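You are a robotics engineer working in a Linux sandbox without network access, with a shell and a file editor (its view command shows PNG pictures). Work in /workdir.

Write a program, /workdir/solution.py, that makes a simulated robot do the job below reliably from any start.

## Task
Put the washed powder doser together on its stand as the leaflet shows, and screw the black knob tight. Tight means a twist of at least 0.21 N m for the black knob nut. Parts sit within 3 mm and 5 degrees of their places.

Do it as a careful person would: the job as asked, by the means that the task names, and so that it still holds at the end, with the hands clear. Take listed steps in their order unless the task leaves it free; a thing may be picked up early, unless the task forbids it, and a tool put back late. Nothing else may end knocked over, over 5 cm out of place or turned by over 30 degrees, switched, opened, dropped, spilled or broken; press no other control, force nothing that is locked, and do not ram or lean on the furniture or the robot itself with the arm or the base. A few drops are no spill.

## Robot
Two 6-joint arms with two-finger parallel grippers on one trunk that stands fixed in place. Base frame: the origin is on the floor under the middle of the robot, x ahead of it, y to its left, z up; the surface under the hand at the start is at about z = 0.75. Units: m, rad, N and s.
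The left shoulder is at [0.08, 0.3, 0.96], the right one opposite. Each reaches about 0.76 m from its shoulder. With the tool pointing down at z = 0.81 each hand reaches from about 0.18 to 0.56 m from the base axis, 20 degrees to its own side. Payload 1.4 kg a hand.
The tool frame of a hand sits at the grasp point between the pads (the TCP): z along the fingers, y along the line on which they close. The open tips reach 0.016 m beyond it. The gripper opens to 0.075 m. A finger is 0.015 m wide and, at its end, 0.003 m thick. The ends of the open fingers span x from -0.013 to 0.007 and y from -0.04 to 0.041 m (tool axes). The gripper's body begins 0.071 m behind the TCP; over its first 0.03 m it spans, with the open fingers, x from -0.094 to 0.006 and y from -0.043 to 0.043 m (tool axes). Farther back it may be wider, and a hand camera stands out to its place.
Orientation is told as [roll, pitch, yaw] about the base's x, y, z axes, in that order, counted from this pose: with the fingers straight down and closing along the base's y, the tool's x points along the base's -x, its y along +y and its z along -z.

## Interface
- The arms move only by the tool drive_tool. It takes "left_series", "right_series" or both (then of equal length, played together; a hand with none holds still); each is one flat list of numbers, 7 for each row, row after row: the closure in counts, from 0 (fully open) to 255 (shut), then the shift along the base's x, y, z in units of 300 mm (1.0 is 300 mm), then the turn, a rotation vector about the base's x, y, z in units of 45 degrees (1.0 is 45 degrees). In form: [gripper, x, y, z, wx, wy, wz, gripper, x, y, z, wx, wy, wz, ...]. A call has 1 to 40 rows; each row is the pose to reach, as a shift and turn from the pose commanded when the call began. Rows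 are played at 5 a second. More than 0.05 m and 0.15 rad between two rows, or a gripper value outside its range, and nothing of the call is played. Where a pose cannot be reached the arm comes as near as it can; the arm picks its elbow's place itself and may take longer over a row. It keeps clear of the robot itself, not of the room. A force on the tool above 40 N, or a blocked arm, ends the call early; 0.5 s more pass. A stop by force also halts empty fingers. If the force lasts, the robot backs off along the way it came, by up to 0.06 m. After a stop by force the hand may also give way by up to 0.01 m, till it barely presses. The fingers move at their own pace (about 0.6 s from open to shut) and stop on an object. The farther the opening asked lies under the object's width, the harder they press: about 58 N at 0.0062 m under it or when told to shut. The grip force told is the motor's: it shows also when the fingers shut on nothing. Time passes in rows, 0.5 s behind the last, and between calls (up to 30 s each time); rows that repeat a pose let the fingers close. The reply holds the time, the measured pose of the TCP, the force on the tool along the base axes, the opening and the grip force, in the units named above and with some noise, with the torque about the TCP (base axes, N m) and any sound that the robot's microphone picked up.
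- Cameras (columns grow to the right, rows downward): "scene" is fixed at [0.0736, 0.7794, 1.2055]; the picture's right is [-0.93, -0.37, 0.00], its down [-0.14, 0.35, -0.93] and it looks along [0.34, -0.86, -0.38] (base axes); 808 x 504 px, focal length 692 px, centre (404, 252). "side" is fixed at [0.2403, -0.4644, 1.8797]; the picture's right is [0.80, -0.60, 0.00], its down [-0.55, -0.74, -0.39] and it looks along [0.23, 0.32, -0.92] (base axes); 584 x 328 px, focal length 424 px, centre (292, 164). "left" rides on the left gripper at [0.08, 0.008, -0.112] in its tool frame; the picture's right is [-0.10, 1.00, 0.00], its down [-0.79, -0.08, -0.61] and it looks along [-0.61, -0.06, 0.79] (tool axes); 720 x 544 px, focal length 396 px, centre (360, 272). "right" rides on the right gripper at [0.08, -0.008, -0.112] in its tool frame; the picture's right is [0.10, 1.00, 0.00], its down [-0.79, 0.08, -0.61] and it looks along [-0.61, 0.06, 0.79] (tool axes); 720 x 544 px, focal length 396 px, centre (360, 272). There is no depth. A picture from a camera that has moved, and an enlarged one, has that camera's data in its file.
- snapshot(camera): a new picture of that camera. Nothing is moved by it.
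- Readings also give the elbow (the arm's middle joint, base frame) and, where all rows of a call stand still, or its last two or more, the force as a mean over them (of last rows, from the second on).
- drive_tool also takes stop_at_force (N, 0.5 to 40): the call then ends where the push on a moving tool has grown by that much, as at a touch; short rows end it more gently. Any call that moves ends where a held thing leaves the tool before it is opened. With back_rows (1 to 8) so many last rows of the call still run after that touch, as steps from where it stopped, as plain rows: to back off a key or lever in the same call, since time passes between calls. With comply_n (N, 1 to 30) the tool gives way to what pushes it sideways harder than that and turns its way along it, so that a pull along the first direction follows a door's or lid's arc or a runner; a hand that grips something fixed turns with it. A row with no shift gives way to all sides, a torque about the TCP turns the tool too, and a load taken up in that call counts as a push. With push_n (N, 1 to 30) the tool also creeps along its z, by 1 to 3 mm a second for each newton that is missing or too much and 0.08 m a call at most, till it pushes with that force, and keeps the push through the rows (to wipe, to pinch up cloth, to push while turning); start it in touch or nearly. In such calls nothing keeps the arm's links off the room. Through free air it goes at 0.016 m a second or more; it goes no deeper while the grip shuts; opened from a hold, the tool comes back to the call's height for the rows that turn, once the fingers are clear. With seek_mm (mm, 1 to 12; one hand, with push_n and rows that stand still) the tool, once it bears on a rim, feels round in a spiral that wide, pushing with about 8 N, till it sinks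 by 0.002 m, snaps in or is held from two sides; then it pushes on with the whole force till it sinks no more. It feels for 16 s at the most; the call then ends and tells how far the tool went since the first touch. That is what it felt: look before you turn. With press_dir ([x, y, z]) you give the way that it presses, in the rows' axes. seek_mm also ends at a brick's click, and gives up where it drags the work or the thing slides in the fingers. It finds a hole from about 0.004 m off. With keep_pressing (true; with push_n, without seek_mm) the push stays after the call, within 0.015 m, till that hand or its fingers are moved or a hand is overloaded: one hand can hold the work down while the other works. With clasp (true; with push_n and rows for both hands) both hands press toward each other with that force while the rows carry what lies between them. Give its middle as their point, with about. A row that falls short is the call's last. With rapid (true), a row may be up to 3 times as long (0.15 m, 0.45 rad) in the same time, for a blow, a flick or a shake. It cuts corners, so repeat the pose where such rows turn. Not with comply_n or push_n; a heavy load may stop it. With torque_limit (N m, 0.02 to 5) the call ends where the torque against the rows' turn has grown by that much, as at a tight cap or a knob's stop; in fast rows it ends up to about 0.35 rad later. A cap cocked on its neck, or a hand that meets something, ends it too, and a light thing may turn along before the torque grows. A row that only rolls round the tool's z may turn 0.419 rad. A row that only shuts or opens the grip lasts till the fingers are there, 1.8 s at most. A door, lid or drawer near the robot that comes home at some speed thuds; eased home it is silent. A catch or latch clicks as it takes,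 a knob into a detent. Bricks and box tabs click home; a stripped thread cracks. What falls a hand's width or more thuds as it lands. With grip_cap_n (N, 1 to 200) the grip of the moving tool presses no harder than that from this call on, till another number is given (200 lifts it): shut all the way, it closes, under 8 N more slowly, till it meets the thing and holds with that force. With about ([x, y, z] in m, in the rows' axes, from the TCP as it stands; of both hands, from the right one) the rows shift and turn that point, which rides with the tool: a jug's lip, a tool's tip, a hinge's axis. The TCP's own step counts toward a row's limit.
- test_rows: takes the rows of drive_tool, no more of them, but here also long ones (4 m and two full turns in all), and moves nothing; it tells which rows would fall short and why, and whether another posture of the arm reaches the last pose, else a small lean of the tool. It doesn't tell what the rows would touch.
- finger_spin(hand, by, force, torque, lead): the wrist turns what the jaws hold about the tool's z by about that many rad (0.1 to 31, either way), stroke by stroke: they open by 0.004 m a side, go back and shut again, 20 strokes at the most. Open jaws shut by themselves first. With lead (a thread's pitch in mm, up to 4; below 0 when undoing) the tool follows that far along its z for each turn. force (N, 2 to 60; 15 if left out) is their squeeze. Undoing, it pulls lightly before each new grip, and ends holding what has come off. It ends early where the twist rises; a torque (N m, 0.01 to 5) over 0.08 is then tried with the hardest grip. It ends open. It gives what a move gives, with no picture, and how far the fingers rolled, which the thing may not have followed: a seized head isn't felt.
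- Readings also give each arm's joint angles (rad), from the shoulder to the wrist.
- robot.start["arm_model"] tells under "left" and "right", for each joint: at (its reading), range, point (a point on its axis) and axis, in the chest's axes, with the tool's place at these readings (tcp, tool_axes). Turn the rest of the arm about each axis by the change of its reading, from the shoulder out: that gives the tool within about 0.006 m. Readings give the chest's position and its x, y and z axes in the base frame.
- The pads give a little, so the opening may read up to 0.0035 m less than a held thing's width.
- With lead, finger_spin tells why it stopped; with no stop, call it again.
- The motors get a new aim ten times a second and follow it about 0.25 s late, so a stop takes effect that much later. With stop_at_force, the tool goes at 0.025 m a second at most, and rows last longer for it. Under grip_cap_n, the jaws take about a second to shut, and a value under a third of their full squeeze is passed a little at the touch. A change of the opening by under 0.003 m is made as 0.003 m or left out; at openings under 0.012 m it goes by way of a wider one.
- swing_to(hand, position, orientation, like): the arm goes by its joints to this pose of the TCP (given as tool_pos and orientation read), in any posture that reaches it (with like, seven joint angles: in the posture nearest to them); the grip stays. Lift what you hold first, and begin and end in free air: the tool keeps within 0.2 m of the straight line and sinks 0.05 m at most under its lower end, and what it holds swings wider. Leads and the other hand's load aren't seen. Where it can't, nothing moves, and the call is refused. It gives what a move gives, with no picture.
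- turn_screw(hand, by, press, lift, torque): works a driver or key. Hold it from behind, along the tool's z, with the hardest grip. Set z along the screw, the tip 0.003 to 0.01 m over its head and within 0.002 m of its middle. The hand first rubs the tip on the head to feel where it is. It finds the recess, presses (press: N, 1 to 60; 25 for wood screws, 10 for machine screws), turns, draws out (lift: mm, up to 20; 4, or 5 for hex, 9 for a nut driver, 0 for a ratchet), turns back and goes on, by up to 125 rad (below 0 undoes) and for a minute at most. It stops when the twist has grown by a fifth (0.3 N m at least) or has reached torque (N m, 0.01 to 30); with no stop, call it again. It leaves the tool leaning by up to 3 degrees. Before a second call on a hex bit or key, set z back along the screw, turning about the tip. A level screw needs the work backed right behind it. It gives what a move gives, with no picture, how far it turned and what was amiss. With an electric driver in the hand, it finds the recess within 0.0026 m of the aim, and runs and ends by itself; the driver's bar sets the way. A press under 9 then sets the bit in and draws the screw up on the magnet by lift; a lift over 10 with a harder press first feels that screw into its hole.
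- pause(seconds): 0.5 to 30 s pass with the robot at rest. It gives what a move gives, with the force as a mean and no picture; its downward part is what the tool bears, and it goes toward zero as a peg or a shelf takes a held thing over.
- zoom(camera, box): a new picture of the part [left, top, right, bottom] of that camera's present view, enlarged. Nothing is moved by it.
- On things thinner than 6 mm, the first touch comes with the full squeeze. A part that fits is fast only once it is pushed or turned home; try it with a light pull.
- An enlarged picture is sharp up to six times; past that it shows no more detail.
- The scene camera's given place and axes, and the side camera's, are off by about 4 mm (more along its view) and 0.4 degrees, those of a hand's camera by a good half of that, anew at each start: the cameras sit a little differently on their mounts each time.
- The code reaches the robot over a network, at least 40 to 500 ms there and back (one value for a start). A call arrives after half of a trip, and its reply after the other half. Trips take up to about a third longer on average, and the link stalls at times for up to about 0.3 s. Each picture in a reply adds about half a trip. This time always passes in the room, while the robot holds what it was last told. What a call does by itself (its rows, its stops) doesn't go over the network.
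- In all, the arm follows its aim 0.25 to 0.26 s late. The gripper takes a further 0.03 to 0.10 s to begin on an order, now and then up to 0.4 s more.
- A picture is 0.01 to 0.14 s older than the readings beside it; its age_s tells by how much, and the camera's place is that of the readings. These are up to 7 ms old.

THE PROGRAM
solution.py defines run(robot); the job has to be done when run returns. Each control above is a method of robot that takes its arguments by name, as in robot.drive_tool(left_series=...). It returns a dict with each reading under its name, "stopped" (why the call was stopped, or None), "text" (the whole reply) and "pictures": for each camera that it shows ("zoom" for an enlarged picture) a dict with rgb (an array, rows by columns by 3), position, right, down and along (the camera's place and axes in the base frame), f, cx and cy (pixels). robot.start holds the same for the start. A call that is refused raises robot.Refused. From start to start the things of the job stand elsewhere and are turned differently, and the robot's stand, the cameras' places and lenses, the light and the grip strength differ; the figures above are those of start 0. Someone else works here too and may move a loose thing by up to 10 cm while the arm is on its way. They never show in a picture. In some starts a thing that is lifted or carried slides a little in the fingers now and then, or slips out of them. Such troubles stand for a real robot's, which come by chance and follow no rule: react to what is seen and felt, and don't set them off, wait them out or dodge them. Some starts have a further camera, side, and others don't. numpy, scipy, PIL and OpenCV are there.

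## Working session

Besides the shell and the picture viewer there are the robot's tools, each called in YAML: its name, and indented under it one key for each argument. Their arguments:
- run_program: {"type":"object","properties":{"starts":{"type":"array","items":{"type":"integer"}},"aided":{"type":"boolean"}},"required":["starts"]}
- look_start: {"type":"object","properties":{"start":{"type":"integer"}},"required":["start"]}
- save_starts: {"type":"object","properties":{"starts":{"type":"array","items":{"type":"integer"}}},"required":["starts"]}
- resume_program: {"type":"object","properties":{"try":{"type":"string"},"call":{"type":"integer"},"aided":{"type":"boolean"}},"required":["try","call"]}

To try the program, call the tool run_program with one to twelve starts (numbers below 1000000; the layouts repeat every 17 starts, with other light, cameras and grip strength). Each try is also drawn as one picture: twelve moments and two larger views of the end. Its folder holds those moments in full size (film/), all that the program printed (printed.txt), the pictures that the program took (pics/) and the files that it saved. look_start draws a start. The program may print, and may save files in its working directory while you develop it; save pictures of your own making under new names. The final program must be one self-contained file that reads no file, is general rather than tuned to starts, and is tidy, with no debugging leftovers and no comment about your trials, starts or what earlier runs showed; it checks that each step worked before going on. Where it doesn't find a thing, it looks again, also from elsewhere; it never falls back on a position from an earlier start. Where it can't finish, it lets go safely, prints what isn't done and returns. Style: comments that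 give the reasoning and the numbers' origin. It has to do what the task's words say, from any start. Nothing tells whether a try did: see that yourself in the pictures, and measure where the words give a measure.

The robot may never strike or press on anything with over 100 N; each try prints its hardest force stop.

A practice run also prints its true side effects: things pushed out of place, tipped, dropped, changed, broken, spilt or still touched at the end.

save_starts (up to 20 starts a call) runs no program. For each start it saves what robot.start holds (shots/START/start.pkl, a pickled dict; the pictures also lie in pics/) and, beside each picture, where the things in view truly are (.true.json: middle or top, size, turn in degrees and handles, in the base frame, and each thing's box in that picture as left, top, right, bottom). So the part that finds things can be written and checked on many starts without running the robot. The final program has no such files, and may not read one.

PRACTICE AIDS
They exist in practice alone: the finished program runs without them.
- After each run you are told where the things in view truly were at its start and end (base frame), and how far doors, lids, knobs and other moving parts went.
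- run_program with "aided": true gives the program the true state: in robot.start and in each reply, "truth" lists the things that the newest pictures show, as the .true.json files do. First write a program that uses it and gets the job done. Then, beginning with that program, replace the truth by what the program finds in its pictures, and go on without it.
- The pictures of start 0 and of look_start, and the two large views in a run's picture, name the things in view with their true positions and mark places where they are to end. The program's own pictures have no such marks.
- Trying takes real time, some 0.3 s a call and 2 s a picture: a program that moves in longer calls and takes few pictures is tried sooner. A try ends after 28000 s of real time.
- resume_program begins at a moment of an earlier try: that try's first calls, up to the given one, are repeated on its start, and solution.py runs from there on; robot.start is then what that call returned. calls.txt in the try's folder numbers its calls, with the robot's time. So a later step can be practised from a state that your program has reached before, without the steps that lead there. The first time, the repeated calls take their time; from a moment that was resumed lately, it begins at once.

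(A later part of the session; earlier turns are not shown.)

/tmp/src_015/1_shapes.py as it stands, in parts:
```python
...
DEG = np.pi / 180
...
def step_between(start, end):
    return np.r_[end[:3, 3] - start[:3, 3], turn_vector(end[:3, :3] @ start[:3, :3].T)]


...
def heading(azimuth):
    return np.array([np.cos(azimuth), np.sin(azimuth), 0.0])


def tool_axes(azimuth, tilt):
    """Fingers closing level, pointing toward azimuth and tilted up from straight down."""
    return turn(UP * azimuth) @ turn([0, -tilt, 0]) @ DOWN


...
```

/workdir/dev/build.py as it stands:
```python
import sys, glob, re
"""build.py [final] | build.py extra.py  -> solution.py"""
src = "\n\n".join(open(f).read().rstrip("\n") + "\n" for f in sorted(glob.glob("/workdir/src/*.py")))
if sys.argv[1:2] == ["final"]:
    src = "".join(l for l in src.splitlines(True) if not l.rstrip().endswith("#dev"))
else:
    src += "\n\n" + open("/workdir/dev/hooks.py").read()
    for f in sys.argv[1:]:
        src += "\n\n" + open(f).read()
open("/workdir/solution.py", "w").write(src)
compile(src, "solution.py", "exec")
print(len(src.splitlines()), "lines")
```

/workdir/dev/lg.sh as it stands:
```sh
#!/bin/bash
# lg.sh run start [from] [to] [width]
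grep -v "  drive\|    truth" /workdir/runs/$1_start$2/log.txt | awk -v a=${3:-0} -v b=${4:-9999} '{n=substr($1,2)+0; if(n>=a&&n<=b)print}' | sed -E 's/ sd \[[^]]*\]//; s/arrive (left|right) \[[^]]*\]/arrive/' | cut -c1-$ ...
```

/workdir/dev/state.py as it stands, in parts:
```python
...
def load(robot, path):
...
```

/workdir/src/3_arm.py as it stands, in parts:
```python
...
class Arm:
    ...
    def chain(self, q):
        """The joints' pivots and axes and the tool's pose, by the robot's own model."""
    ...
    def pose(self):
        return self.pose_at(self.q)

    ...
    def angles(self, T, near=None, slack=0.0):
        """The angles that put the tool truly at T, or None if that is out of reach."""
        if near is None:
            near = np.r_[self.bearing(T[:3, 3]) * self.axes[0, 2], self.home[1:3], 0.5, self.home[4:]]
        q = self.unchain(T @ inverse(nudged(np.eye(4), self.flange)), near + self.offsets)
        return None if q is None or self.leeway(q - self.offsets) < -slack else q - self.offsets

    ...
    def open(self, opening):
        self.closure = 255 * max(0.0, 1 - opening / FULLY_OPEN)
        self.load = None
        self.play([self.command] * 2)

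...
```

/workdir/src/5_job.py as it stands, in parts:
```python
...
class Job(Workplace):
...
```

run_program:
  starts: [8,10,11,12,13,16]
  aided: true

```text
start 8: the program ran to its end; ended at 579 s after 302 calls; force stops 0; side effects: none; picture: runs/016_start8/film.png
truly, at the start (base frame, m): outlet spout middle [0.384, 0.065, 0.772], turned -80.0 degrees; white wear plate middle [0.584, 0.12, 0.765], turned -56.0 degrees; blue cup wheel middle [0.454, 0.215, 0.762], turned -80.0 degrees; measuring cup middle [0.395, -0.19, 0.768], turned -64.0 degrees; measuring cup middle [0.485, -0.226, 0.768], turned -84.0 degrees; measuring cup middle [0.375, -0.349, 0.768], turned -118.0 degrees; yellow top plate middle [0.564, -0.338, 0.764], turned -109.0 degrees; powder hopper middle [0.48, -0.5, 0.791], turned 4.0 degrees; black knob nut middle [0.41, -0.081, 0.761], turned 77.0 degrees; leaflet middle [0.722, -0.422, 0.899], turned -91.0 degrees; berry powder tub middle [0.73, 0.248, 0.806], turned -94.0 degrees; orange powder tub middle [0.729, 0.123, 0.806], turned -106.0 degrees
truly, at the end (base frame, m): outlet spout middle [0.532, -0.1, 0.821], turned -106.0 degrees; white wear plate middle [0.572, -0.1, 0.85], turned -90.0 degrees; blue cup wheel middle [0.573, -0.1, 0.855], turned -90.0 degrees; measuring cup middle [0.592, -0.135, 0.861], turned -61.0 degrees; measuring cup middle [0.533, -0.1, 0.861], turned -77.0 degrees; measuring cup middle [0.592, -0.065, 0.861], turned -71.0 degrees; yellow top plate middle [0.572, -0.1, 0.881], turned -91.0 degrees; powder hopper middle [0.63, -0.099, 0.921], turned 101.0 degrees; black knob nut middle [0.41, -0.081, 0.761], turned 77.0 degrees; orange powder tub middle [0.729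, 0.123, 0.806], turned -106.0 degrees; leaflet middle [0.722, -0.422, 0.899], turned -91.0 degrees; berry powder tub middle [0.73, 0.248, 0.806], turned -94.0 degrees
step(kind); save(job, str(n + 1))
    ~~~~~~~~^^^^^^
  File "solution.py", line 1752, in step
    if self.assemble(kind):
       ~~~~~~~~~~~~~^^^^^^
  File "solution.py", line 1739, in assemble
    raise Trouble("the %s is not seated" % kind.name)
<run_path>.Trouble: the powder hopper is not seated

start 10: the program ran to its end; ended at 504 s after 296 calls; force stops 0; side effects: none; picture: runs/016_start10/film.png
truly, at the start (base frame, m): outlet spout middle [0.449, 0.012, 0.772], turned -67.0 degrees; white wear plate middle [0.589, 0.009, 0.765], turned -68.0 degrees; blue cup wheel middle [0.475, 0.14, 0.762], turned -89.0 degrees; measuring cup middle [0.453, -0.204, 0.768], turned -78.0 degrees; measuring cup middle [0.358, -0.37, 0.768], turned -108.0 degrees; measuring cup middle [0.303, -0.456, 0.768], turned -87.0 degrees; yellow top plate middle [0.497, -0.413, 0.764], turned -120.0 degrees; powder hopper middle [0.441, -0.597, 0.791], turned -4.0 degrees; black knob nut middle [0.389, -0.062, 0.761], turned 117.0 degrees; leaflet middle [0.641, -0.532, 0.899], turned -101.0 degrees; berry powder tub middle [0.757, 0.119, 0.806], turned -103.0 degrees
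truly, at the end (base frame, m): outlet spout middle [0.503, -0.191, 0.821], turned -91.0 degrees; white wear plate middle [0.542, -0.197, 0.85], turned -100.0 degrees; blue cup wheel middle [0.542, -0.197, 0.855], turned -101.0 degrees; measuring cup middle [0.453, -0.204, 0.768], turned -78.0 degrees; measuring cup middle [0.569, -0.167, 0.861], turned -80.0 degrees; measuring cup middle [0.293, -0.448, 0.768], turned -112.0 degrees; yellow top plate middle [0.497, -0.413, 0.764], turned -120.0 degrees; powder hopper middle [0.463, -0.513, 0.791], turned -10.0 degrees; black knob nut middle [0.389, -0.062, 0.761], turned 117.0 degrees; orange powder tub middle [0.734, -0.004, 0.806], turned -115.0 degrees; berry powder tub middle [0.757, 0.119, 0.806], turned -103.0 degrees; leaflet middle [0.641, -0.532, 0.899], turned -101.0 degrees
ll last):
  File "solution.py", line 1844, in run
    job.step(kind); save(job, str(n + 1))
    ~~~~~~~~^^^^^^
  File "solution.py", line 1763, in step
    raise Trouble("the %s could not be put on in eight tries" % kind.name)
<run_path>.Trouble: the measuring cup could not be put on in eight tries

start 11: the program ran to its end; ended at 927 s after 399 calls; force stops 0; side effects: none; picture: runs/016_start11/film.png
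truly, at the start (base frame, m): outlet spout middle [0.497, 0.004, 0.772], turned -111.0 degrees; white wear plate middle [0.626, -0.019, 0.765], turned -70.0 degrees; blue cup wheel middle [0.529, 0.114, 0.762], turned -87.0 degrees; measuring cup middle [0.341, -0.315, 0.768], turned -76.0 degrees; measuring cup middle [0.393, -0.361, 0.768], turned -132.0 degrees; measuring cup middle [0.384, -0.419, 0.768], turned -74.0 degrees; yellow top plate middle [0.502, -0.444, 0.764], turned -121.0 degrees; powder hopper middle [0.436, -0.592, 0.791], turned -9.0 degrees; black knob nut middle [0.396, -0.119, 0.761], turned 60.0 degrees; leaflet middle [0.627, -0.572, 0.899], turned -103.0 degrees
truly, at the end (base frame, m): outlet spout middle [0.522, -0.219, 0.821], turned -135.0 degrees; white wear plate middle [0.561, -0.229, 0.85], turned -104.0 degrees; blue cup wheel middle [0.561, -0.229, 0.855], turned -105.0 degrees; measuring cup middle [0.523, -0.218, 0.861], turned -64.0 degrees; measuring cup middle [0.59, -0.201, 0.861], turned -113.0 degrees; measuring cup middle [0.571, -0.268, 0.861], turned -96.0 degrees; yellow top plate middle [0.561, -0.229, 0.881], turned -106.0 degrees; powder hopper middle [0.6, -0.239, 0.921], turned 76.0 degrees; black knob nut middle [0.578, -0.322, 0.897], turned 67.0 degrees; leaflet middle [0.627, -0.572, 0.899], turned -103.0 degrees
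DONE

start 12: the program ran to its end; ended at 987 s after 484 calls; force stops 0; side effects: none; picture: runs/016_start12/film.png
truly, at the start (base frame, m): outlet spout middle [0.392, 0.223, 0.772], turned -107.0 degrees; white wear plate middle [0.541, 0.275, 0.765], turned -42.0 degrees; blue cup wheel middle [0.407, 0.351, 0.762], turned -58.0 degrees; measuring cup middle [0.486, -0.101, 0.768], turned -64.0 degrees; measuring cup middle [0.452, -0.052, 0.768], turned -61.0 degrees; measuring cup middle [0.479, -0.188, 0.768], turned -108.0 degrees; yellow top plate middle [0.628, -0.178, 0.764], turned -93.0 degrees; powder hopper middle [0.611, -0.358, 0.791], turned 17.0 degrees; black knob nut middle [0.374, 0.119, 0.761], turned 91.0 degrees; orange powder tub middle [0.681, 0.311, 0.806], turned -92.0 degrees; berry powder tub middle [0.654, 0.433, 0.806], turned -80.0 degrees; leaflet middle [0.797, -0.242, 0.899], turned -78.0 degrees
truly, at the end (base frame, m): outlet spout middle [0.54, 0.05, 0.821], turned -122.0 degrees; white wear plate middle [0.579, 0.058, 0.85], turned -77.0 degrees; blue cup wheel middle [0.579, 0.058, 0.855], turned -78.0 degrees; measuring cup middle [0.591, 0.096, 0.861], turned -68.0 degrees; measuring cup middle [0.606, 0.028, 0.861], turned -44.0 degrees; measuring cup middle [0.54, 0.049, 0.861], turned -87.0 degrees; yellow top plate middle [0.579, 0.058, 0.881], turned -77.0 degrees; powder hopper middle [0.618, 0.067, 0.921], turned 103.0 degrees; black knob nut middle [0.636, -0.017, 0.898], turned 140.0 degrees; berry powder tub middle [0.654, 0.433, 0.806], turned -80.0 degrees; leaflet middle [0.797, -0.242, 0.899], turned -78.0 degrees
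save(job, str(n + 1))
    ~~~~~~~~^^^^^^
  File "solution.py", line 1762, in step
    self.search(kind, lost.place)
    ~~~~~~~~~~~^^^^^^^^^^^^^^^^^^
  File "solution.py", line 1264, in search
    raise Trouble("the %s was not found" % kind.name)
<run_path>.Trouble: the black knob nut was not found

start 13: the program ran to its end; ended at 1093 s after 518 calls; force stops 0; side effects: none; picture: runs/016_start13/film.png
truly, at the start (base frame, m): outlet spout middle [0.399, 0.224, 0.772], turned -89.0 degrees; white wear plate middle [0.544, 0.301, 0.765], turned -47.0 degrees; blue cup wheel middle [0.414, 0.349, 0.762], turned -56.0 degrees; measuring cup middle [0.422, -0.071, 0.768], turned -50.0 degrees; measuring cup middle [0.465, -0.183, 0.768], turned -79.0 degrees; measuring cup middle [0.509, -0.139, 0.768], turned -94.0 degrees; yellow top plate middle [0.637, -0.158, 0.764], turned -96.0 degrees; powder hopper middle [0.581, -0.338, 0.791], turned 20.0 degrees; black knob nut middle [0.469, 0.153, 0.761], turned 102.0 degrees; orange powder tub middle [0.69, 0.317, 0.806], turned -92.0 degrees; berry powder tub middle [0.661, 0.439, 0.806], turned -80.0 degrees; leaflet middle [0.816, -0.227, 0.899], turned -78.0 degrees
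truly, at the end (base frame, m): outlet spout middle [0.551, 0.053, 0.821], turned -112.0 degrees; white wear plate middle [0.591, 0.062, 0.85], turned -77.0 degrees; blue cup wheel middle [0.591, 0.062, 0.855], turned -80.0 degrees; measuring cup middle [0.604, 0.1, 0.861], turned -57.0 degrees; measuring cup middle [0.617, 0.032, 0.861], turned -53.0 degrees; measuring cup middle [0.552, 0.055, 0.861], turned -72.0 degrees; yellow top plate middle [0.591, 0.063, 0.881], turned -80.0 degrees; powder hopper middle [0.63, 0.072, 0.921], turned 103.0 degrees; black knob nut middle [0.649, -0.012, 0.897], turned 84.0 degrees; berry powder tub middle [0.661, 0.439, 0.806], turned -80.0 degrees; orange powder tub middle [0.69, 0.317, 0.806], turned -92.0 degrees
DONE

start 16: the program ran to its end; ended at 945 s after 428 calls; force stops 0; side effects: none; picture: runs/016_start16/film.png
truly, at the start (base frame, m): outlet spout middle [0.447, 0.1, 0.772], turned -57.0 degrees; white wear plate middle [0.618, 0.085, 0.765], turned -70.0 degrees; blue cup wheel middle [0.521, 0.206, 0.762], turned -92.0 degrees; measuring cup middle [0.468, -0.136, 0.768], turned -58.0 degrees; measuring cup middle [0.406, -0.308, 0.768], turned -97.0 degrees; measuring cup middle [0.431, -0.415, 0.768], turned -72.0 degrees; yellow top plate middle [0.585, -0.33, 0.764], turned -112.0 degrees; powder hopper middle [0.502, -0.5, 0.791], turned -6.0 degrees; black knob nut middle [0.486, 0.039, 0.761], turned 97.0 degrees; leaflet middle [0.735, -0.434, 0.899], turned -92.0 degrees; berry powder tub middle [0.767, 0.233, 0.806], turned -95.0 degrees; orange powder tub middle [0.762, 0.108, 0.806], turned -107.0 degrees
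truly, at the end (base frame, m): outlet spout middle [0.559, -0.109, 0.821], turned -82.0 degrees; white wear plate middle [0.599, -0.11, 0.85], turned -92.0 degrees; blue cup wheel middle [0.599, -0.11, 0.855], turned -91.0 degrees; measuring cup middle [0.618, -0.145, 0.861], turned -64.0 degrees; measuring cup middle [0.62, -0.076, 0.861], turned -59.0 degrees; measuring cup middle [0.559, -0.109, 0.861], turned -28.0 degrees; yellow top plate middle [0.599, -0.11, 0.881], turned -92.0 degrees; powder hopper middle [0.639, -0.112, 0.921], turned 88.0 degrees; black knob nut middle [0.635, -0.198, 0.897], turned 92.0 degrees; leaflet middle [0.735, -0.434, 0.899], turned -92.0 degrees
DONE
```

```bash
cd /workdir; for s in 8 10 11 12 13 16; do echo "== $s"; grep -h "LOST\|TROUBLE\|wide\|left the tool\|wiggled\|TIGHT \|Trouble:" runs/016_start$s/log.txt | cut -c1-200; done
```

```text
== 8
[74 180s] wiggled 7.00 54.94 54.75
[75 185s] wiggled 14.00 54.94 53.84
[77 192s] wiggled 7.00 53.78 53.96
[78 198s] wiggled 14.00 53.78 53.38
[79 203s] wiggled 24.00 53.78 48.25
[81 210s] wiggled 7.00 48.21 48.67
[82 214s] wiggled 14.00 48.21 48.06
[83 219s] wiggled 24.00 48.21 47.45
[86 224s] wide 0.15 0.72 [578.5 -97.8 901.4] yaw -93.1 lean 8.6
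[98 250s] wiggled 7.00 54.66 45.81
[128 317s] wiggled 7.00 19.82 4.34
[186 468s] wiggled 7.00 9.07 -0.05
[217 562s] wiggled 7.00 9.58 10.08
[218 589s] wiggled 14.00 9.58 2.80
[220 623s] wiggled 7.00 2.78 3.14
[221 650s] wiggled 14.00 2.78 3.24
[222 679s] wiggled 24.00 2.78 1.92
[251 741s] wiggled 7.00 24.40 23.61
[252 750s] wiggled 14.00 24.40 8.37
[289 836s] wiggled 7.00 15.90 15.41
[290 841s] wiggled 14.00 15.90 13.42
[292 850s] wiggled 7.00 8.89 8.01
[293 856s] wiggled 14.00 8.89 6.45
[294 862s] wiggled 24.00 8.89 1.86
[299 874s] TROUBLE the powder hopper is not seated
<run_path>.Trouble: the powder hopper is not seated
== 10
[158 331s] TROUBLE the measuring cup was not between the fingers
[158 331s] LOST the measuring cup was not between the fingers [ 291.3 -461.7  750.1]
[176 354s] TROUBLE the measuring cup was not between the fingers
[176 354s] LOST the measuring cup was not between the fingers [ 288.9 -459.9  750.4]
[194 379s] TROUBLE the measuring cup was not between the fingers
[194 379s] LOST the measuring cup was not between the fingers [ 289.2 -459.5  750.5]
[212 404s] TROUBLE the measuring cup was not between the fingers
[212 404s] LOST the measuring cup was not between the fingers [ 286.0 -456.4  750.2]
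[230 428s] TROUBLE the measuring cup was not between the fingers
[230 428s] LOST the measuring cup was not between the fingers [ 285.5 -456.6  750.5]
[250 454s] TROUBLE the measuring cup was not between the fingers
[250 454s] LOST the measuring cup was not between the fingers [ 286.1 -456.4  750.2]
[270 479s] TROUBLE the measuring cup was not between the fingers
[270 479s] LOST the measuring cup was not between the fingers [ 281.0 -452.7  750.3]
[290 504s] TROUBLE the measuring cup was not between the fingers
[290 504s] LOST the measuring cup was not between the fingers [ 280.9 -453.0  750.4]
<run_path>.Trouble: the measuring cup could not be put on in eight tries
== 11
[77 209s] wiggled 7.00 44.69 32.38
[131 348s] wiggled 7.00 8.72 0.25
[204 548s] wiggled 7.00 12.52 0.65
[236 626s] wiggled 7.00 15.75 4.95
[259 680s] wiggled 7.00 3.75 4.11
[270 704s] wiggled 7.00 1.72 0.75
[395 1098s] TIGHT 0.55 0.05
== 12
[84 199s] wiggled 7.00 31.69 17.44
[101 229s]   drive left 28 t=204 [384.3 349.3 931.0] w=0.0 lead [  638.5   903.5 -1218.1   275.8   143.8   267.7] F [ 0.2  0.6 -0.1] Mz 0.01 stopped in row 8 (left hand): the held thing left the tool;
[101 229s] TROUBLE the blue cup wheel slipped out of the fingers
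[101 229s] LOST the blue cup wheel slipped out of the fingers [389.8 349.3 901.5]
[131 290s] wiggled 7.00 20.80 22.39
[139 309s] wiggled 7.00 20.67 13.31
[444 1097s] TROUBLE the black knob nut is not on its post
[444 1097s] LOST the black knob nut is not on its post [621.9 -23.6 885.2]
<run_path>.Trouble: the black knob nut was not found
== 13
[31 94s] TROUBLE the outlet spout is no longer where it was seen
[31 94s] LOST the outlet spout is no longer where it was seen [381.8 234.3 750.8]
[91 210s] wiggled 7.00 17.24 2.08
[107 238s]   drive left 28 t=216 [484.3 289.7 954.8] w=4.4 lead [ 406.0  594.9 -728.6  118.2  102.7  146.6] F [-2.9  0.6 -1.5] Mz 0.02 stopped in row 15 (left hand): the held thing left the tool; the 
[107 238s] TROUBLE the blue cup wheel slipped out of the fingers
[107 238s] LOST the blue cup wheel slipped out of the fingers [487.8 289.3 923.3]
[162 363s] wiggled 7.00 10.38 5.13
[180 399s]   drive left 7 t=361 [ 499.4 -123.8  821.5] w=2.9 lead [ -3.1 -38.2   3.1 -11.7  -0.2   6.5] F [-1.5  1.0  0.4] Mz -0.01 stopped in row 7 (left hand): the held thing left the tool; the comm
[180 399s] TROUBLE the measuring cup slipped out of the fingers
[180 399s] LOST the measuring cup slipped out of the fingers [ 502.9 -127.3  779.4]
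[259 610s] wiggled 7.00 23.23 23.77
[260 615s] wiggled 14.00 23.23 23.16
[261 621s] wiggled 24.00 23.23 21.75
[263 628s] wiggled 7.00 21.84 22.18
[264 633s] wiggled 14.00 21.84 21.64
[265 638s] wiggled 24.00 21.84 20.91
[268 643s] wide 0.24 0.94 [583.8  79.6 903.8] yaw 45.2 lean 4.2
[276 664s] wiggled 7.00 23.18 7.64
[331 801s] wiggled 7.00 3.69 -2.11
[514 1368s] TIGHT 0.47 0.06
== 16
[74 202s] wiggled 7.00 55.03 54.51
[75 208s] wiggled 14.00 55.03 53.57
[109 290s] wiggled 7.00 19.21 5.11
[275 699s] wiggled 7.00 3.09 6.47
[284 719s] wiggled 7.00 3.45 4.11
[424 1170s] TIGHT 0.61 0.05
```

```bash
cd /workdir && dev/lg.sh 016 8 262 300 260; ls runs/016_start8/ | tail -30
```

```text
[262 779s] arrive [ 0.3  0.7 -1.7  4.7  3.8  1.1]
[263 780s] recheck powder hopper [ 489.6 -500.2  749.2] yaw 4.9 lean 1.1 was [ 489.2 -500.7  749.6] yaw 4.9 lean 1.2 0.88 616.55
[264 781s] arrive [-0.6  0.3  1.5 -3.1 -0.5 -3.0]
[265 782s] recheck powder hopper [ 489.6 -500.2  749.6] yaw 4.9 lean 1.1 was [ 489.6 -500.2  749.2] yaw 4.9 lean 1.1 0.82 630.18
[267 785s] recheck powder hopper [ 489.4 -500.0  749.6] yaw 4.7 lean 1.2 was [ 489.6 -500.2  749.6] yaw 4.9 lean 1.1 0.92 683.17
[267 785s] grasp miss [-0.5 -0.0 -0.6]
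[272 803s] arrive [  1.7   1.2   5.3   6.1 -11.6   3.4]
[273 805s] arrive [ 0.4 -0.6 -2.2  3.4  0.2 -0.2]
[275 807s] measure powder hopper [ 2.0 40.6 71.3] yaw -180.0 lean 0.6 moved [ 0.9 -2.4 -1.0  8.6 -9.8  0.6] [(0.93, 1310), (0.58, 442), (0.0, 0), (0.7, 101), (0.52, 144), (0.8, 171), (0.88, 55), (0.61, 107), (0.91, 791)] [array([-1.2, -0.9, -1.4,  0.6,  1.2,  
[275 807s] lined up? [ -0.6   2.0 -26.1  -5.2  10.0  -0.8] aside 2.14 gap 9.11
[276 810s] arrive [-0.8 -1.7 -0.5 -0.6 -1.3 -2.1]
[277 812s] arrive [ 0.0 -1.1  0.7 -3.4  1.9 -1.5]
[279 814s] measure powder hopper [-1.3 40.2 66.9] yaw -179.9 lean 0.1 moved [ 0.1 -0.1  0.4 -1.4  1.4  0.9] [(0.92, 1314), (0.59, 401), (0.0, 0), (0.65, 101), (0.5, 145), (0.82, 188), (0.94, 55), (0.62, 107), (0.9, 788)] [array([-1.2, -0.9, -1.4,  0.5,  1.2,  
[279 814s] lined up? [ -0.2  -1.3 -21.7  -2.1   0.5  -2.4] aside 1.39 gap 4.70
[280 817s] arrive [0.5 1.1 1.0 4.0 1.1 0.5]
[281 820s] arrive [-0.5  1.6 -0.8  3.4 -1.3  1.1]
[283 822s] measure powder hopper [ 2.3 40.3 68.4] yaw 179.9 lean 0.3 moved [-0.1 -0.4  0.4 -1.7 -1.3  0.0] [(0.92, 1312), (0.56, 411), (0.0, 0), (0.62, 101), (0.52, 145), (0.86, 189), (0.93, 55), (0.62, 107), (0.92, 795)] [array([-1.2, -1.0, -1.2,  0.8,  2.3, 
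[283 822s] lined up? [ -0.3   2.3 -23.2   5.1   0.0   1.1] aside 2.33 gap 6.17
[284 825s] arrive [ 1.7  1.0  1.6 -3.3 -3.3 -0.8]
[285 827s] arrive [-1.5  0.1  2.6  0.9 -3.9  0.7]
[287 829s] measure powder hopper [ 0.2 41.2 64.8] yaw -180.0 lean 0.3 moved [ 0.0 -0.1  0.2 -0.4  0.6  0.8] [(0.94, 1315), (0.54, 392), (0.0, 0), (0.63, 101), (0.56, 145), (0.83, 187), (0.95, 55), (0.62, 107), (0.92, 805)] [array([-1.0, -0.9, -1.3,  0.6,  2.1,
[287 829s] lined up? [ -1.2   0.2 -19.6   1.3  -4.5  -0.1] aside 1.26 gap 2.56
[288 831s] lowered 19.56 11.50 15.90
[289 836s] wiggled 7.00 15.90 15.41
[290 841s] wiggled 14.00 15.90 13.42
[291 844s] lowered 13.42 -3.00 8.89
[292 850s] wiggled 7.00 8.89 8.01
[293 856s] wiggled 14.00 8.89 6.45
[294 862s] wiggled 24.00 8.89 1.86
[299 874s] measure powder hopper [ 2.8 44.4 46.3] yaw -179.6 lean 0.4 moved [ 4.4 -2.8  1.1  2.6  6.8  7.6] [(0.25, 1016), (0.52, 299), (0.0, 0), (0.67, 105), (0.79, 146), (0.76, 80), (0.8, 39), (0.61, 107), (0.93, 553)] [array([-1.5, -1.4, -0.7,  1.7,  3.5,  
[299 874s] SEATED powder hopper [ 4.4 -2.8  1.1  2.6  6.8  7.6] 0.25
[299 874s] TROUBLE the powder hopper is not seated
[299 874s] Traceback (most recent call last):
ov_211_measure.jpg
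ov_215_measure.jpg
ov_227_measure.jpg
ov_230_recheck.jpg
ov_232_recheck.jpg
ov_234_recheck.jpg
ov_242_measure.jpg
ov_246_measure.jpg
ov_249_measure.jpg
ov_258_measure.jpg
ov_261_recheck.jpg
ov_263_recheck.jpg
ov_265_recheck.jpg
ov_267_recheck.jpg
ov_275_measure.jpg
ov_279_measure.jpg
ov_283_measure.jpg
ov_287_measure.jpg
ov_299_measure.jpg
pics
printed.txt
solution.py
state_0.pkl
state_1.pkl
state_2.pkl
state_3.pkl
state_4.pkl
state_5.pkl
state_6.pkl
state_7.pkl
```

```bash
cd /workdir && dev/lg.sh 016 10 140 178 220; grep -n "^\[15[0-8] " runs/016_start10/log.txt | cut -c1-250
```

```text
[143 309s] measure measuring cup [-35.0  21.1   8.5] yaw 129.9 lean 0.7 moved [  1.0   0.3   0.1   2.4 -11.8  -0.0] [(0.84, 412), (0.69, 1066), (0.65, 28), (0.62, 296), (0.94, 817)] [array([-3.1, -2.1, -0.5,  2.8, -4.1, 
[143 309s] SEATED measuring cup [  1.1   0.2   0.1   2.4 -11.8  -2.4] 0.84
[143 309s] CHECKPOINT 4 call 143
[143 312s] PLAN measuring cup 0.79 right [13.0 25.0 33.8] 30.00 -33.87 [ 549.8 -244.6  843.4] yaw -4.7 lean 0.0
[146 318s] recheck measuring cup [ 290.4 -462.9  750.9] yaw 0.0 lean 1.1 was [ 295.6 -457.9  750.6] yaw 0.0 lean 0.3 0.89 189.27
[147 320s] arrive [ 1.9  0.6  2.2 -5.4 -7.6  0.8]
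[148 321s] recheck measuring cup [ 291.1 -461.8  750.6] yaw 0.1 lean 1.1 was [ 290.4 -462.9  750.9] yaw 0.0 lean 1.1 0.88 241.96
[150 322s] recheck measuring cup [ 291.5 -461.6  750.3] yaw 0.1 lean 1.0 was [ 291.1 -461.8  750.6] yaw 0.1 lean 1.1 0.87 240.52
[150 322s] grasp miss [  5.4  -3.1 -13.1]
[151 323s] arrive [-4.2  2.7 -4.2 10.1 12.2 -6.7]
[152 324s] recheck measuring cup [ 291.6 -461.9  750.4] yaw 0.2 lean 1.1 was [ 291.5 -461.6  750.3] yaw 0.1 lean 1.0 0.83 238.42
[152 324s] grasp miss [-4.0  2.5 -3.7]
[153 325s] arrive [-7.3  6.1 -8.3 11.1 25.7 -8.2]
[154 326s] recheck measuring cup [ 291.3 -461.7  750.1] yaw 0.2 lean 1.1 was [ 291.6 -461.9  750.4] yaw 0.2 lean 1.1 0.82 239.35
[154 326s] grasp miss [-7.6  6.2 -8.3]
[155 327s] arrive [ -5.5   4.7 -10.2   6.0  20.6  -7.2]
[158 331s] TROUBLE the measuring cup was not between the fingers
[158 331s] LOST the measuring cup was not between the fingers [ 291.3 -461.7  750.1]
[161 334s] vote measuring cup [ 287.6 -460.0  750.5] yaw -0.0 lean 0.0 27.10
[161 337s] PLAN measuring cup 0.79 right [13.0 25.0 33.8] 30.00 -35.14 [ 549.8 -244.6  843.4] yaw -3.4 lean 0.0
[164 342s] recheck measuring cup [ 288.2 -459.9  751.0] yaw 0.0 lean 1.1 was [ 287.6 -460.0  750.5] yaw -0.0 lean 0.0 0.90 189.49
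[165 344s] arrive [-1.3  0.2  1.9 -5.3 -5.5  0.5]
[166 344s] recheck measuring cup [ 288.4 -459.8  750.7] yaw 0.0 lean 1.1 was [ 288.2 -459.9  751.0] yaw 0.0 lean 1.1 0.88 241.65
[168 346s] recheck measuring cup [ 288.7 -460.1  750.2] yaw -0.0 lean 1.0 was [ 288.4 -459.8  750.7] yaw 0.0 lean 1.1 0.88 239.11
[168 346s] grasp miss [  3.3  -2.2 -13.3]
[169 347s] arrive [-4.2  4.7 -8.6 12.5 16.4 -9.4]
[170 348s] recheck measuring cup [ 288.3 -460.6  750.3] yaw -0.1 lean 1.1 was [ 288.7 -460.1  750.2] yaw -0.0 lean 1.0 0.86 238.60
[170 348s] grasp miss [-4.1  4.7 -8.0]
[171 349s] arrive [ -9.0   8.0 -11.0  11.5  33.8  -9.6]
[172 349s] recheck measuring cup [ 288.9 -459.9  750.4] yaw -0.1 lean 1.1 was [ 288.3 -460.6  750.3] yaw -0.1 lean 1.1 0.82 236.75
[172 349s] grasp miss [ -8.5   8.8 -10.7]
[173 350s] arrive [ -7.6   6.0 -10.3   7.2  25.8 -16.0]
[176 354s] TROUBLE the measuring cup was not between the fingers
[176 354s] LOST the measuring cup was not between the fingers [ 288.9 -459.9  750.4]
264:[150 322s]     truth spout 503,-191,821 y-91 t0; white 542,-197,850 y-100 t0; wheel 542,-197,855 y-101 t0; cup 453,-204,768 y-78 t0; cup 569,-167,861 y-80 t0; cup 303,-456,768 y-87 t0; yellow 497,-413,764 y-120 t0; hopper 441,-597,791 y-4 t0; nut
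265:[150 322s] recheck measuring cup [ 291.5 -461.6  750.3] yaw 0.1 lean 1.0 was [ 291.1 -461.8  750.6] yaw 0.1 lean 1.1 0.87 240.52
266:[150 322s] grasp miss [  5.4  -3.1 -13.1]
267:[151 323s]   drive right 7 t=292 [ 293.2 -462.7  796.8] w=41.1 lead [  8.0  21.0  18.2 -14.1  15.9  16.0] F [ 0.1 -1.0  0.6] Mz 0.04  right hand out of reach, approached as far as the arm can: row 3 (row 3: the arm would meet the robot's body; sh
268:[151 323s] arrive right [ 1  1  1 -1  1  1] [-4.2  2.7 -4.2 10.1 12.2 -6.7]
269:[152 324s]     truth spout 503,-191,821 y-91 t0; white 542,-197,850 y-100 t0; wheel 542,-197,855 y-101 t0; cup 453,-204,768 y-78 t0; cup 569,-167,861 y-80 t0; cup 303,-456,768 y-87 t0; yellow 497,-413,764 y-120 t0; hopper 441,-597,791 y-4 t0; nut
270:[152 324s] recheck measuring cup [ 291.6 -461.9  750.4] yaw 0.2 lean 1.1 was [ 291.5 -461.6  750.3] yaw 0.1 lean 1.0 0.83 238.42
271:[152 324s] grasp miss [-4.0  2.5 -3.7]
272:[153 325s]   drive right 7 t=294 [ 296.5 -466.3  801.0] w=41.1 lead [ 12.9  14.0  21.5 -13.8  20.0  16.8] F [ 0.1 -0.2  1.3] Mz 0.02  right hand out of reach, approached as far as the arm can: row 4 (row 4: the arm would meet the robot's body; sh
273:[153 325s] arrive right [ 1.0  1.0  1.0 -1.0  1.0  1.0] [-7.3  6.1 -8.3 11.1 25.7 -8.2]
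274:[154 326s]     truth spout 503,-191,821 y-91 t0; white 542,-197,850 y-100 t0; wheel 542,-197,855 y-101 t0; cup 453,-204,768 y-78 t0; cup 569,-167,861 y-80 t0; cup 303,-456,768 y-87 t0; yellow 497,-413,764 y-120 t0; hopper 441,-597,791 y-4 t0; nut
275:[154 326s] recheck measuring cup [ 291.3 -461.7  750.1] yaw 0.2 lean 1.1 was [ 291.6 -461.9  750.4] yaw 0.2 lean 1.1 0.82 239.35
276:[154 326s] grasp miss [-7.6  6.2 -8.3]
277:[155 327s]   drive right 7 t=296 [ 294.3 -464.8  802.6] w=41.1 lead [ 11.0  19.5  17.5 -30.6  16.6  13.0] F [ 0.4 -0.4  0.5] Mz -0.03  right hand out of reach, approached as far as the arm can: row 3 (row 3: the arm would meet the robot's body; s
278:[155 327s] arrive right [ 1.0  1.0  1.0 -1.0  1.0  1.0] [ -5.5   4.7 -10.2   6.0  20.6  -7.2]
279:[156 328s]   drive right 3 t=298 [ 295.2 -465.2  802.9] w=0.0 lead [ -4.1 -25.0 -16.7  14.7  -8.2  -4.2] F [ 0.9 -0.3  0.3] Mz 0.01  
280:[157 329s]   drive right 2 t=299 [ 295.2 -464.9  803.0] w=40.0 lead [ -3.9 -24.9 -15.0  10.8  -6.2  -3.9] F [-0.9  0.3  0.7] Mz 0.04  
281:[158 331s]   drive right 13 t=302 [ 277.6 -451.9  860.7] w=40.0 lead [-10.4 -16.6 -43.2  11.8 -11.1  -9.8] F [ 0.2  0.4 -1.4] Mz -0.01  
282:[158 331s] TROUBLE the measuring cup was not between the fingers
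283:[158 331s] LOST the measuring cup was not between the fingers [ 291.3 -461.7  750.1]
```

```bash
cd /workdir && dev/lg.sh 016 12 325 446 260 | grep -v arrive
```

```text
[345 791s] measure black knob nut [86.0 40.0 57.1] yaw -152.7 lean 0.2 moved [  -0.0   -0.0   -0.1    3.2   -3.0 1132.1] [(0.69, 135), (0.9, 195), (0.0, 0), (0.78, 159), (0.95, 197), (0.7, 6), (0.85, 59), (0.79, 56), (0.9, 271), (0.92, 184)] [array([-3.3,  2.6
[345 791s] LEFT 6.03 5.96
[366 845s] measure black knob nut [86.0 40.0 55.7] yaw -152.7 lean 0.1 moved [  -0.0    0.0   -0.0    1.5   -1.3 1132.1] [(0.74, 135), (0.8, 218), (0.0, 0), (0.76, 159), (0.96, 199), (0.0, 0), (1.0, 34), (0.74, 34), (0.79, 289), (0.89, 176)] [array([-3.6,  2.9
[366 845s] LEFT 4.58 4.54
[387 907s] measure black knob nut [85.7 40.1 54.3] yaw -152.7 lean 0.2 moved [   0.0    0.3    0.0    2.8    1.1 1132.1] [(0.7, 136), (0.79, 229), (0.0, 0), (0.82, 158), (0.98, 195), (0.0, 0), (0.81, 35), (0.91, 35), (0.93, 288), (0.93, 201)] [array([-3.5,  2.
[387 907s] LEFT 3.15 3.17
[408 971s] measure black knob nut [88.2 39.2 52.1] yaw -152.7 lean 1.2 moved [  -0.3   -2.4   -0.8  -13.0   16.9 1132.1] [(0.77, 183), (0.75, 223), (0.0, 0), (0.75, 158), (0.97, 196), (0.0, 0), (1.0, 35), (0.77, 34), (0.94, 289), (0.94, 204)] [array([-4.1,  2.
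[408 971s] LEFT 1.78 1.00
[413 985s] measure black knob nut [87.1 39.5 52.0] yaw -152.7 lean 1.4 moved [  -0.3   -1.2    0.1  -19.3   18.0 1132.1] [(0.8, 193), (0.87, 265), (0.0, 0), (0.92, 158), (0.95, 196), (0.0, 0), (0.78, 35), (0.79, 35), (0.96, 145), (0.95, 192)] [array([-3.2,  2.
[413 985s] LEFT 0.72 0.87
[418 1003s] measure black knob nut [87.2 39.6 51.8] yaw -152.7 lean 1.3 moved [  -0.1   -1.3    0.1  -18.9   14.9 1132.1] [(0.8, 191), (0.78, 221), (0.0, 0), (0.79, 158), (0.97, 194), (0.0, 0), (0.78, 35), (0.78, 35), (0.96, 144), (0.93, 202)] [array([-4.7,  3
[418 1003s] LEFT 0.59 0.64
[423 1025s] measure black knob nut [86.4 39.8 51.8] yaw -152.7 lean 0.6 moved [  -0.1   -0.4    0.3   -7.6    7.7 1132.1] [(0.78, 178), (0.84, 271), (0.0, 0), (0.92, 158), (0.97, 196), (0.0, 0), (0.86, 35), (0.93, 35), (0.97, 146), (0.91, 186)] [array([-3.2,  
[423 1025s] LEFT 0.37 0.62
[428 1047s] measure black knob nut [86.3 39.8 51.4] yaw -152.7 lean 1.1 moved [  -0.1   -0.3   -0.1  -13.7   14.4 1132.1] [(0.81, 166), (0.87, 293), (0.0, 0), (0.96, 158), (0.95, 195), (0.0, 0), (0.94, 35), (0.86, 36), (0.98, 144), (0.82, 178)] [array([-4.1,  
[428 1047s] LEFT 0.34 0.23
[443 1093s] measure black knob nut [90.0 38.4 50.2] yaw -152.7 lean 0.2 moved [  -0.7   -4.3   -0.9   -3.0   -0.0 1132.1] [(0.47, 163), (0.86, 269), (0.0, 0), (0.94, 158), (0.96, 195), (0.0, 0), (0.9, 35), (0.86, 36), (0.97, 144), (0.93, 178)] [array([-3.7,  3
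[444 1097s] TROUBLE the black knob nut is not on its post
[444 1097s] LOST the black knob nut is not on its post [621.9 -23.6 885.2]
```

```bash
cd /workdir && grep "^\[\(149\|151\|153\) " runs/016_start10/log.txt | cut -c1-700; sed -n '/^\[425 /,/^\[444 /p' runs/016_start12/log.txt | grep -v "    truth" | cut -c1-200
```

```text
[149 322s]   drive right 7 t=291 [ 283.7 -456.7  806.3] w=41.1 lead [  11.4   86.1   17.1 -104.5   16.7   13.0] F [0.0 0.4 1.1] Mz 0.02  right hand out of reach, approached as far as the arm can: row 5 (row 5: the arm would meet the robot's body; short by 0.011 m and 0.0 rad)
[151 323s]   drive right 7 t=292 [ 293.2 -462.7  796.8] w=41.1 lead [  8.0  21.0  18.2 -14.1  15.9  16.0] F [ 0.1 -1.0  0.6] Mz 0.04  right hand out of reach, approached as far as the arm can: row 3 (row 3: the arm would meet the robot's body; short by 0.005 m and 0.017 rad)
[151 323s] arrive right [ 1  1  1 -1  1  1] [-4.2  2.7 -4.2 10.1 12.2 -6.7]
[153 325s]   drive right 7 t=294 [ 296.5 -466.3  801.0] w=41.1 lead [ 12.9  14.0  21.5 -13.8  20.0  16.8] F [ 0.1 -0.2  1.3] Mz 0.02  right hand out of reach, approached as far as the arm can: row 4 (row 4: the arm would meet the robot's body; short by 0.005 m and 0.017 rad)
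[153 325s] arrive right [ 1.0  1.0  1.0 -1.0  1.0  1.0] [-7.3  6.1 -8.3 11.1 25.7 -8.2]
[425 1039s]   drive right 13 t=877 [608.8 -18.0 905.3] w=30.7 lead [ -8.1  39.0 -19.5 -39.0 -30.2 -36.5] F [-8.8 -4.9  2.9] Mz 0.02  
[426 1041s]   drive right 2 t=878 [611.9 -16.0 904.8] w=45.6 lead [ -8.8  30.5 -19.9  -9.2 -28.4 -13.7] F [-2.9 -1.5 -0.4] Mz -0.03  
[427 1046s]   drive right 14 t=882 [621.5 -31.8 904.7] w=45.6 lead [ -4.7  58.5 -97.6  83.1 -19.0 -29.5] F [-3.7 -0.2  0.4] Mz 0.00  
[428 1047s] measure black knob nut [86.3 39.8 51.4] yaw -152.7 lean 1.1 sd [0.1 0.4 0.1 7.3 5.0 0.1] moved [  -0.1   -0.3   -0.1  -13.7   14.4 1132.1] [(0.81, 166), (0.87, 293), (0.0, 0), (0.96, 158),
[428 1047s] LEFT 0.34 0.23
[429 1050s]   drive right 3 t=885 [625.1 -33.2 905.3] w=31.0 lead [ -3.5  55.7 -89.5  86.4 -31.2 -26.7] F [-1.9  0.7  0.0] Mz -0.02  
[430 1053s]   drive right 3 t=886 [619.7 -28.4 905.8] w=31.0 lead [ -0.5  -2.3 -31.8   0.1  13.9   3.6] F [ 1.7 -2.0  1.5] Mz 0.10  
[431 1056s]   drive right 4 t=888 [618.1 -28.3 905.6] w=31.0 lead [  0.1   1.6 -33.0 -10.3  13.4   4.9] F [ 0.5 -1.8  0.2] Mz 0.06  
[432 1059s]   drive right 4 t=889 [616.6 -27.6 905.3] w=31.0 lead [  0.5   3.4 -31.9 -18.6  14.7   3.8] F [-1.1 -0.4 -0.1] Mz -0.01  
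[433 1063s]   drive right 4 t=891 [615.4 -26.5 905.5] w=31.0 lead [  0.6   5.8 -30.6 -24.8  14.4  -0.5] F [-2.2 -3.1  1.9] Mz 0.09  
[434 1067s]   drive right 4 t=892 [614.3 -25.6 905.5] w=31.0 lead [  1.3   5.1 -18.7 -46.8  15.4  -0.8] F [-2.9 -2.9  2.6] Mz 0.06  
[435 1071s]   drive right 4 t=894 [613.4 -24.4 905.5] w=30.7 lead [  1.4   5.7 -13.6 -58.2  14.2  -3.5] F [-5.1 -4.8  5.3] Mz 0.06  
[436 1075s]   drive right 4 t=896 [612.5 -23.4 906.2] w=30.7 lead [  0.2   9.0 -16.0 -57.8   4.5 -14.1] F [-3.4 -2.9  2.4] Mz 0.08  
[437 1078s]   drive right 3 t=897 [611.5 -22.0 906.1] w=30.7 lead [ -0.9   9.7 -19.7 -53.0  -0.4 -19.1] F [-1.0 -1.0  0.1] Mz -0.01  
[438 1081s]   drive right 3 t=898 [610.5 -20.8 906.1] w=30.7 lead [  2.1   7.7 -27.0 -44.6  11.2 -17.2] F [ 2.1  0.6 -2.9] Mz 0.11  
[439 1084s]   drive right 3 t=900 [610.3 -19.1 903.8] w=31.0 lead [ -4.3  42.4 -23.3 -38.0 -16.2 -25.7] F [-7.8 -3.7  2.1] Mz 0.06  
[440 1087s]   drive right 3 t=901 [610.3 -17.7 904.4] w=31.0 lead [ -6.0  36.3 -28.5 -35.7 -25.1 -21.8] F [-7.2 -4.4  1.7] Mz 0.05  
[441 1089s]   drive right 2 t=902 [612.1 -15.9 907.5] w=45.8 lead [ -7.2  36.6 -28.0 -19.6 -26.3 -18.5] F [-3.1 -2.2  0.2] Mz -0.02  
[442 1092s]   drive right 14 t=906 [620.5 -30.9 905.7] w=45.8 lead [  -5.1   60.8 -102.2   90.3  -14.5  -32.9] F [-2.0 -0.2  0.0] Mz -0.04  
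[443 1093s] measure black knob nut [90.0 38.4 50.2] yaw -152.7 lean 0.2 sd [0.1 0.7 0.1 7.3 6.7 0.1] moved [  -0.7   -4.3   -0.9   -3.0   -0.0 1132.1] [(0.47, 163), (0.86, 269), (0.0, 0), (0.94, 158),
[444 1097s]   drive right 12 t=910 [613.8 -60.9 946.4] w=45.8 lead [  -6.4   23.8 -107.3   93.3  -12.6  -34.8] F [ 2.0  0.2 -0.8] Mz -0.01  
```

View /workdir/runs/016_start8/ov_299_measure.jpg

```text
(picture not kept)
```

View /workdir/runs/016_start12/ov_443_measure.jpg

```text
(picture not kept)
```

```bash
cd /workdir && cat > dev/r7.py <<'E'
def run(robot):
    job = Job(robot); arm = job.arms[1]; out = []
    origin = arm.chain(arm.q)[2]
    for bearing in (-50, -10, 30, 60):
        for off in (-90, -45, 0, 45, 90):
            for tilt in (-30, 0, 25, 45, 60):
                Ts, qs = [], []
                for r in np.arange(0.42, 0.11, -0.015):
                    T = pose(np.r_[arm.pivots[0][:2], 0.775] + r * heading(bearing * DEG), tool_axes((bearing + off) * DEG, tilt * DEG))
                    q = arm.angles(T)
                    if q is not None: Ts.append(T); qs.append((r, q))
                if not Ts: continue
                rows = []
                for T in Ts:
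                    way = step_between(origin, T); rows += [0.0, *(way[:3] / 0.3), *(way[3:] / (45 * DEG))]
                try: text = robot.test_rows(right_series=[float(x) for x in rows])["text"]
                except robot.Refused as e: text = "REFUSED " + str(e)
                out.append((bearing, off, tilt, qs, Ts, text))
    pickle.dump(out, open("body.pkl", "wb"))
    print(len(out))
E
python3 dev/build.py dev/r7.py
```

```text
1828 lines
```

run_program:
  starts: [0]
  aided: true

```text
start 0: the program ran to its end; ended at 29 s after 92 calls; force stops 0; side effects: none; picture: runs/017_start0/film.png
truly, at the start (base frame, m): outlet spout middle [0.386, 0.071, 0.772], turned -69.0 degrees; white wear plate middle [0.59, 0.178, 0.765], turned -64.0 degrees; blue cup wheel middle [0.456, 0.236, 0.762], turned -83.0 degrees; measuring cup middle [0.44, -0.146, 0.768], turned -95.0 degrees; measuring cup middle [0.41, -0.291, 0.768], turned -80.0 degrees; measuring cup middle [0.423, -0.345, 0.768], turned -77.0 degrees; yellow top plate middle [0.577, -0.307, 0.764], turned -113.0 degrees; powder hopper middle [0.548, -0.474, 0.791], turned -2.0 degrees; black knob nut middle [0.457, 0.0, 0.761], turned 116.0 degrees; leaflet middle [0.73, -0.394, 0.899], turned -91.0 degrees; berry powder tub middle [0.738, 0.276, 0.806], turned -94.0 degrees; orange powder tub middle [0.737, 0.151, 0.806], turned -106.0 degrees
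truly, at the end (base frame, m): outlet spout middle [0.386, 0.071, 0.772], turned -69.0 degrees; white wear plate middle [0.59, 0.178, 0.765], turned -64.0 degrees; blue cup wheel middle [0.456, 0.236, 0.762], turned -83.0 degrees; measuring cup middle [0.44, -0.146, 0.768], turned -95.0 degrees; measuring cup middle [0.41, -0.291, 0.768], turned -80.0 degrees; measuring cup middle [0.423, -0.345, 0.768], turned -77.0 degrees; yellow top plate middle [0.577, -0.307, 0.764], turned -113.0 degrees; powder hopper middle [0.548, -0.474, 0.791], turned -2.0 degrees; black knob nut middle [0.457, 0.0, 0.761], turned 116.0 degrees; leaflet middle [0.73, -0.394, 0.899], turned -91.0 degrees; berry powder tub middle [0.738, 0.276, 0.806], turned -94.0 degrees; orange powder tub middle [0.737, 0.151, 0.806], turned -106.0 degrees
92
```

```bash
cd /workdir && python3 -c "
import pickle,re
out=pickle.load(open('runs/017_start0/body.pkl','rb'))
k=0
for b,o,t,qs,Ts,text in out:
    if 'body' in text and k<3: print(b,o,t,[round(r,3) for r,q in qs]); print(text[:700]); k+=1
print(set(re.sub(r'[0-9.\-]+','#',t[-1])[:90] for t in out))
"
```

```text
-50 -90 -30 [np.float64(0.42), np.float64(0.405), np.float64(0.39), np.float64(0.375), np.float64(0.36), np.float64(0.345), np.float64(0.33), np.float64(0.315), np.float64(0.3), np.float64(0.285), np.float64(0.27), np.float64(0.255), np.float64(0.24), np.float64(0.225), np.float64(0.21), np.float64(0.195), np.float64(0.18), np.float64(0.165), np.float64(0.15), np.float64(0.135), np.float64(0.12)]
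right hand would fall short: row 15, 16, 17, 18, 19, 20, 21 (row 15: the arm would meet the robot's body; short by 0.011 m and 0.0 rad; no clear posture reaches the last pose from here)
-50 -90 0 [np.float64(0.42), np.float64(0.405), np.float64(0.39), np.float64(0.375), np.float64(0.36), np.float64(0.345), np.float64(0.33), np.float64(0.315), np.float64(0.3), np.float64(0.285), np.float64(0.27), np.float64(0.255), np.float64(0.24), np.float64(0.225), np.float64(0.21), np.float64(0.195), np.float64(0.18), np.float64(0.165), np.float64(0.15), np.float64(0.135), np.float64(0.12)]
right hand would fall short: row 14, 15, 16, 17, 18, 19, 20, 21 (row 14: the arm would meet the robot's body; short by 0.007 m and 0.0 rad; no clear posture reaches the last pose from here)
-50 -90 25 [np.float64(0.42), np.float64(0.405), np.float64(0.39), np.float64(0.375), np.float64(0.36), np.float64(0.345), np.float64(0.33), np.float64(0.315), np.float64(0.3), np.float64(0.285), np.float64(0.27), np.float64(0.255), np.float64(0.24), np.float64(0.225), np.float64(0.21), np.float64(0.195), np.float64(0.18), np.float64(0.165), np.float64(0.15), np.float64(0.135), np.float64(0.12)]
right hand would fall short: row 14, 15, 16, 17, 18, 19, 20, 21 (row 14: the arm would meet the robot's body; short by 0.007 m and 0.0 rad; no clear posture reaches the last pose from here)
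{'right hand would fall short: row #, #, #, #, #, #, #, #, #, #, #, # (row #: the arm would ', 'right hand would fall short: row #, #, #, #, #, #, #, #, #, #, #, #, #, # (row #: the arm ', 'right hand would fall short: row #, #, #, #, #, #, #, #, #, #, # (row #: the arm would mee', 'right hand would fall short: row #, #, #, #, #, #, #, #, #, #, #, #, #, #, #, #, #, #, #, ', 'right hand would fall short: row #, #, #, #, #, #, #, #, #, #, #, #, #, #, #, #, #, # (row', 'right hand would fall short: row #, #, #, #, #, #, #, #, #, #, #, #, #, #, #, #, #, #, # (', "right hand would fall short: row # (row #: the arm would meet the robot's body; short by #", "right hand would fall short: row #, #, #, #, #, # (row #: the arm would meet the robot's b", "right hand would fall short: row #, #, #, # (row #: the arm would meet the robot's body; s", "right hand would fall short: row #, #, # (row #: the arm would meet the robot's body; shor", 'right hand would fall short: row #, #, #, #, #, #, #, #, #, #, #, #, #, #, #, #, # (row #:', "right hand would fall short: row #, #, #, #, # (row #: the arm would meet the robot's body", "right hand would fall short: row #, # (row #: the arm would meet the robot's body; short b", "right hand would fall short: row #, #, #, #, #, #, # (row #: the arm would meet the robot'", 'right hand would fall short: row #, #, #, #, #, #, #, #, # (row #: the arm would meet the ', 'right hand would fall short: row #, #, #, #, #, #, #, #, #, #, #, #, #, #, #, # (row #: th', 'right hand would fall short: row #, #, #, #, #, #, #, # (row #: the arm would meet the rob', 'every row is in reach'}
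```

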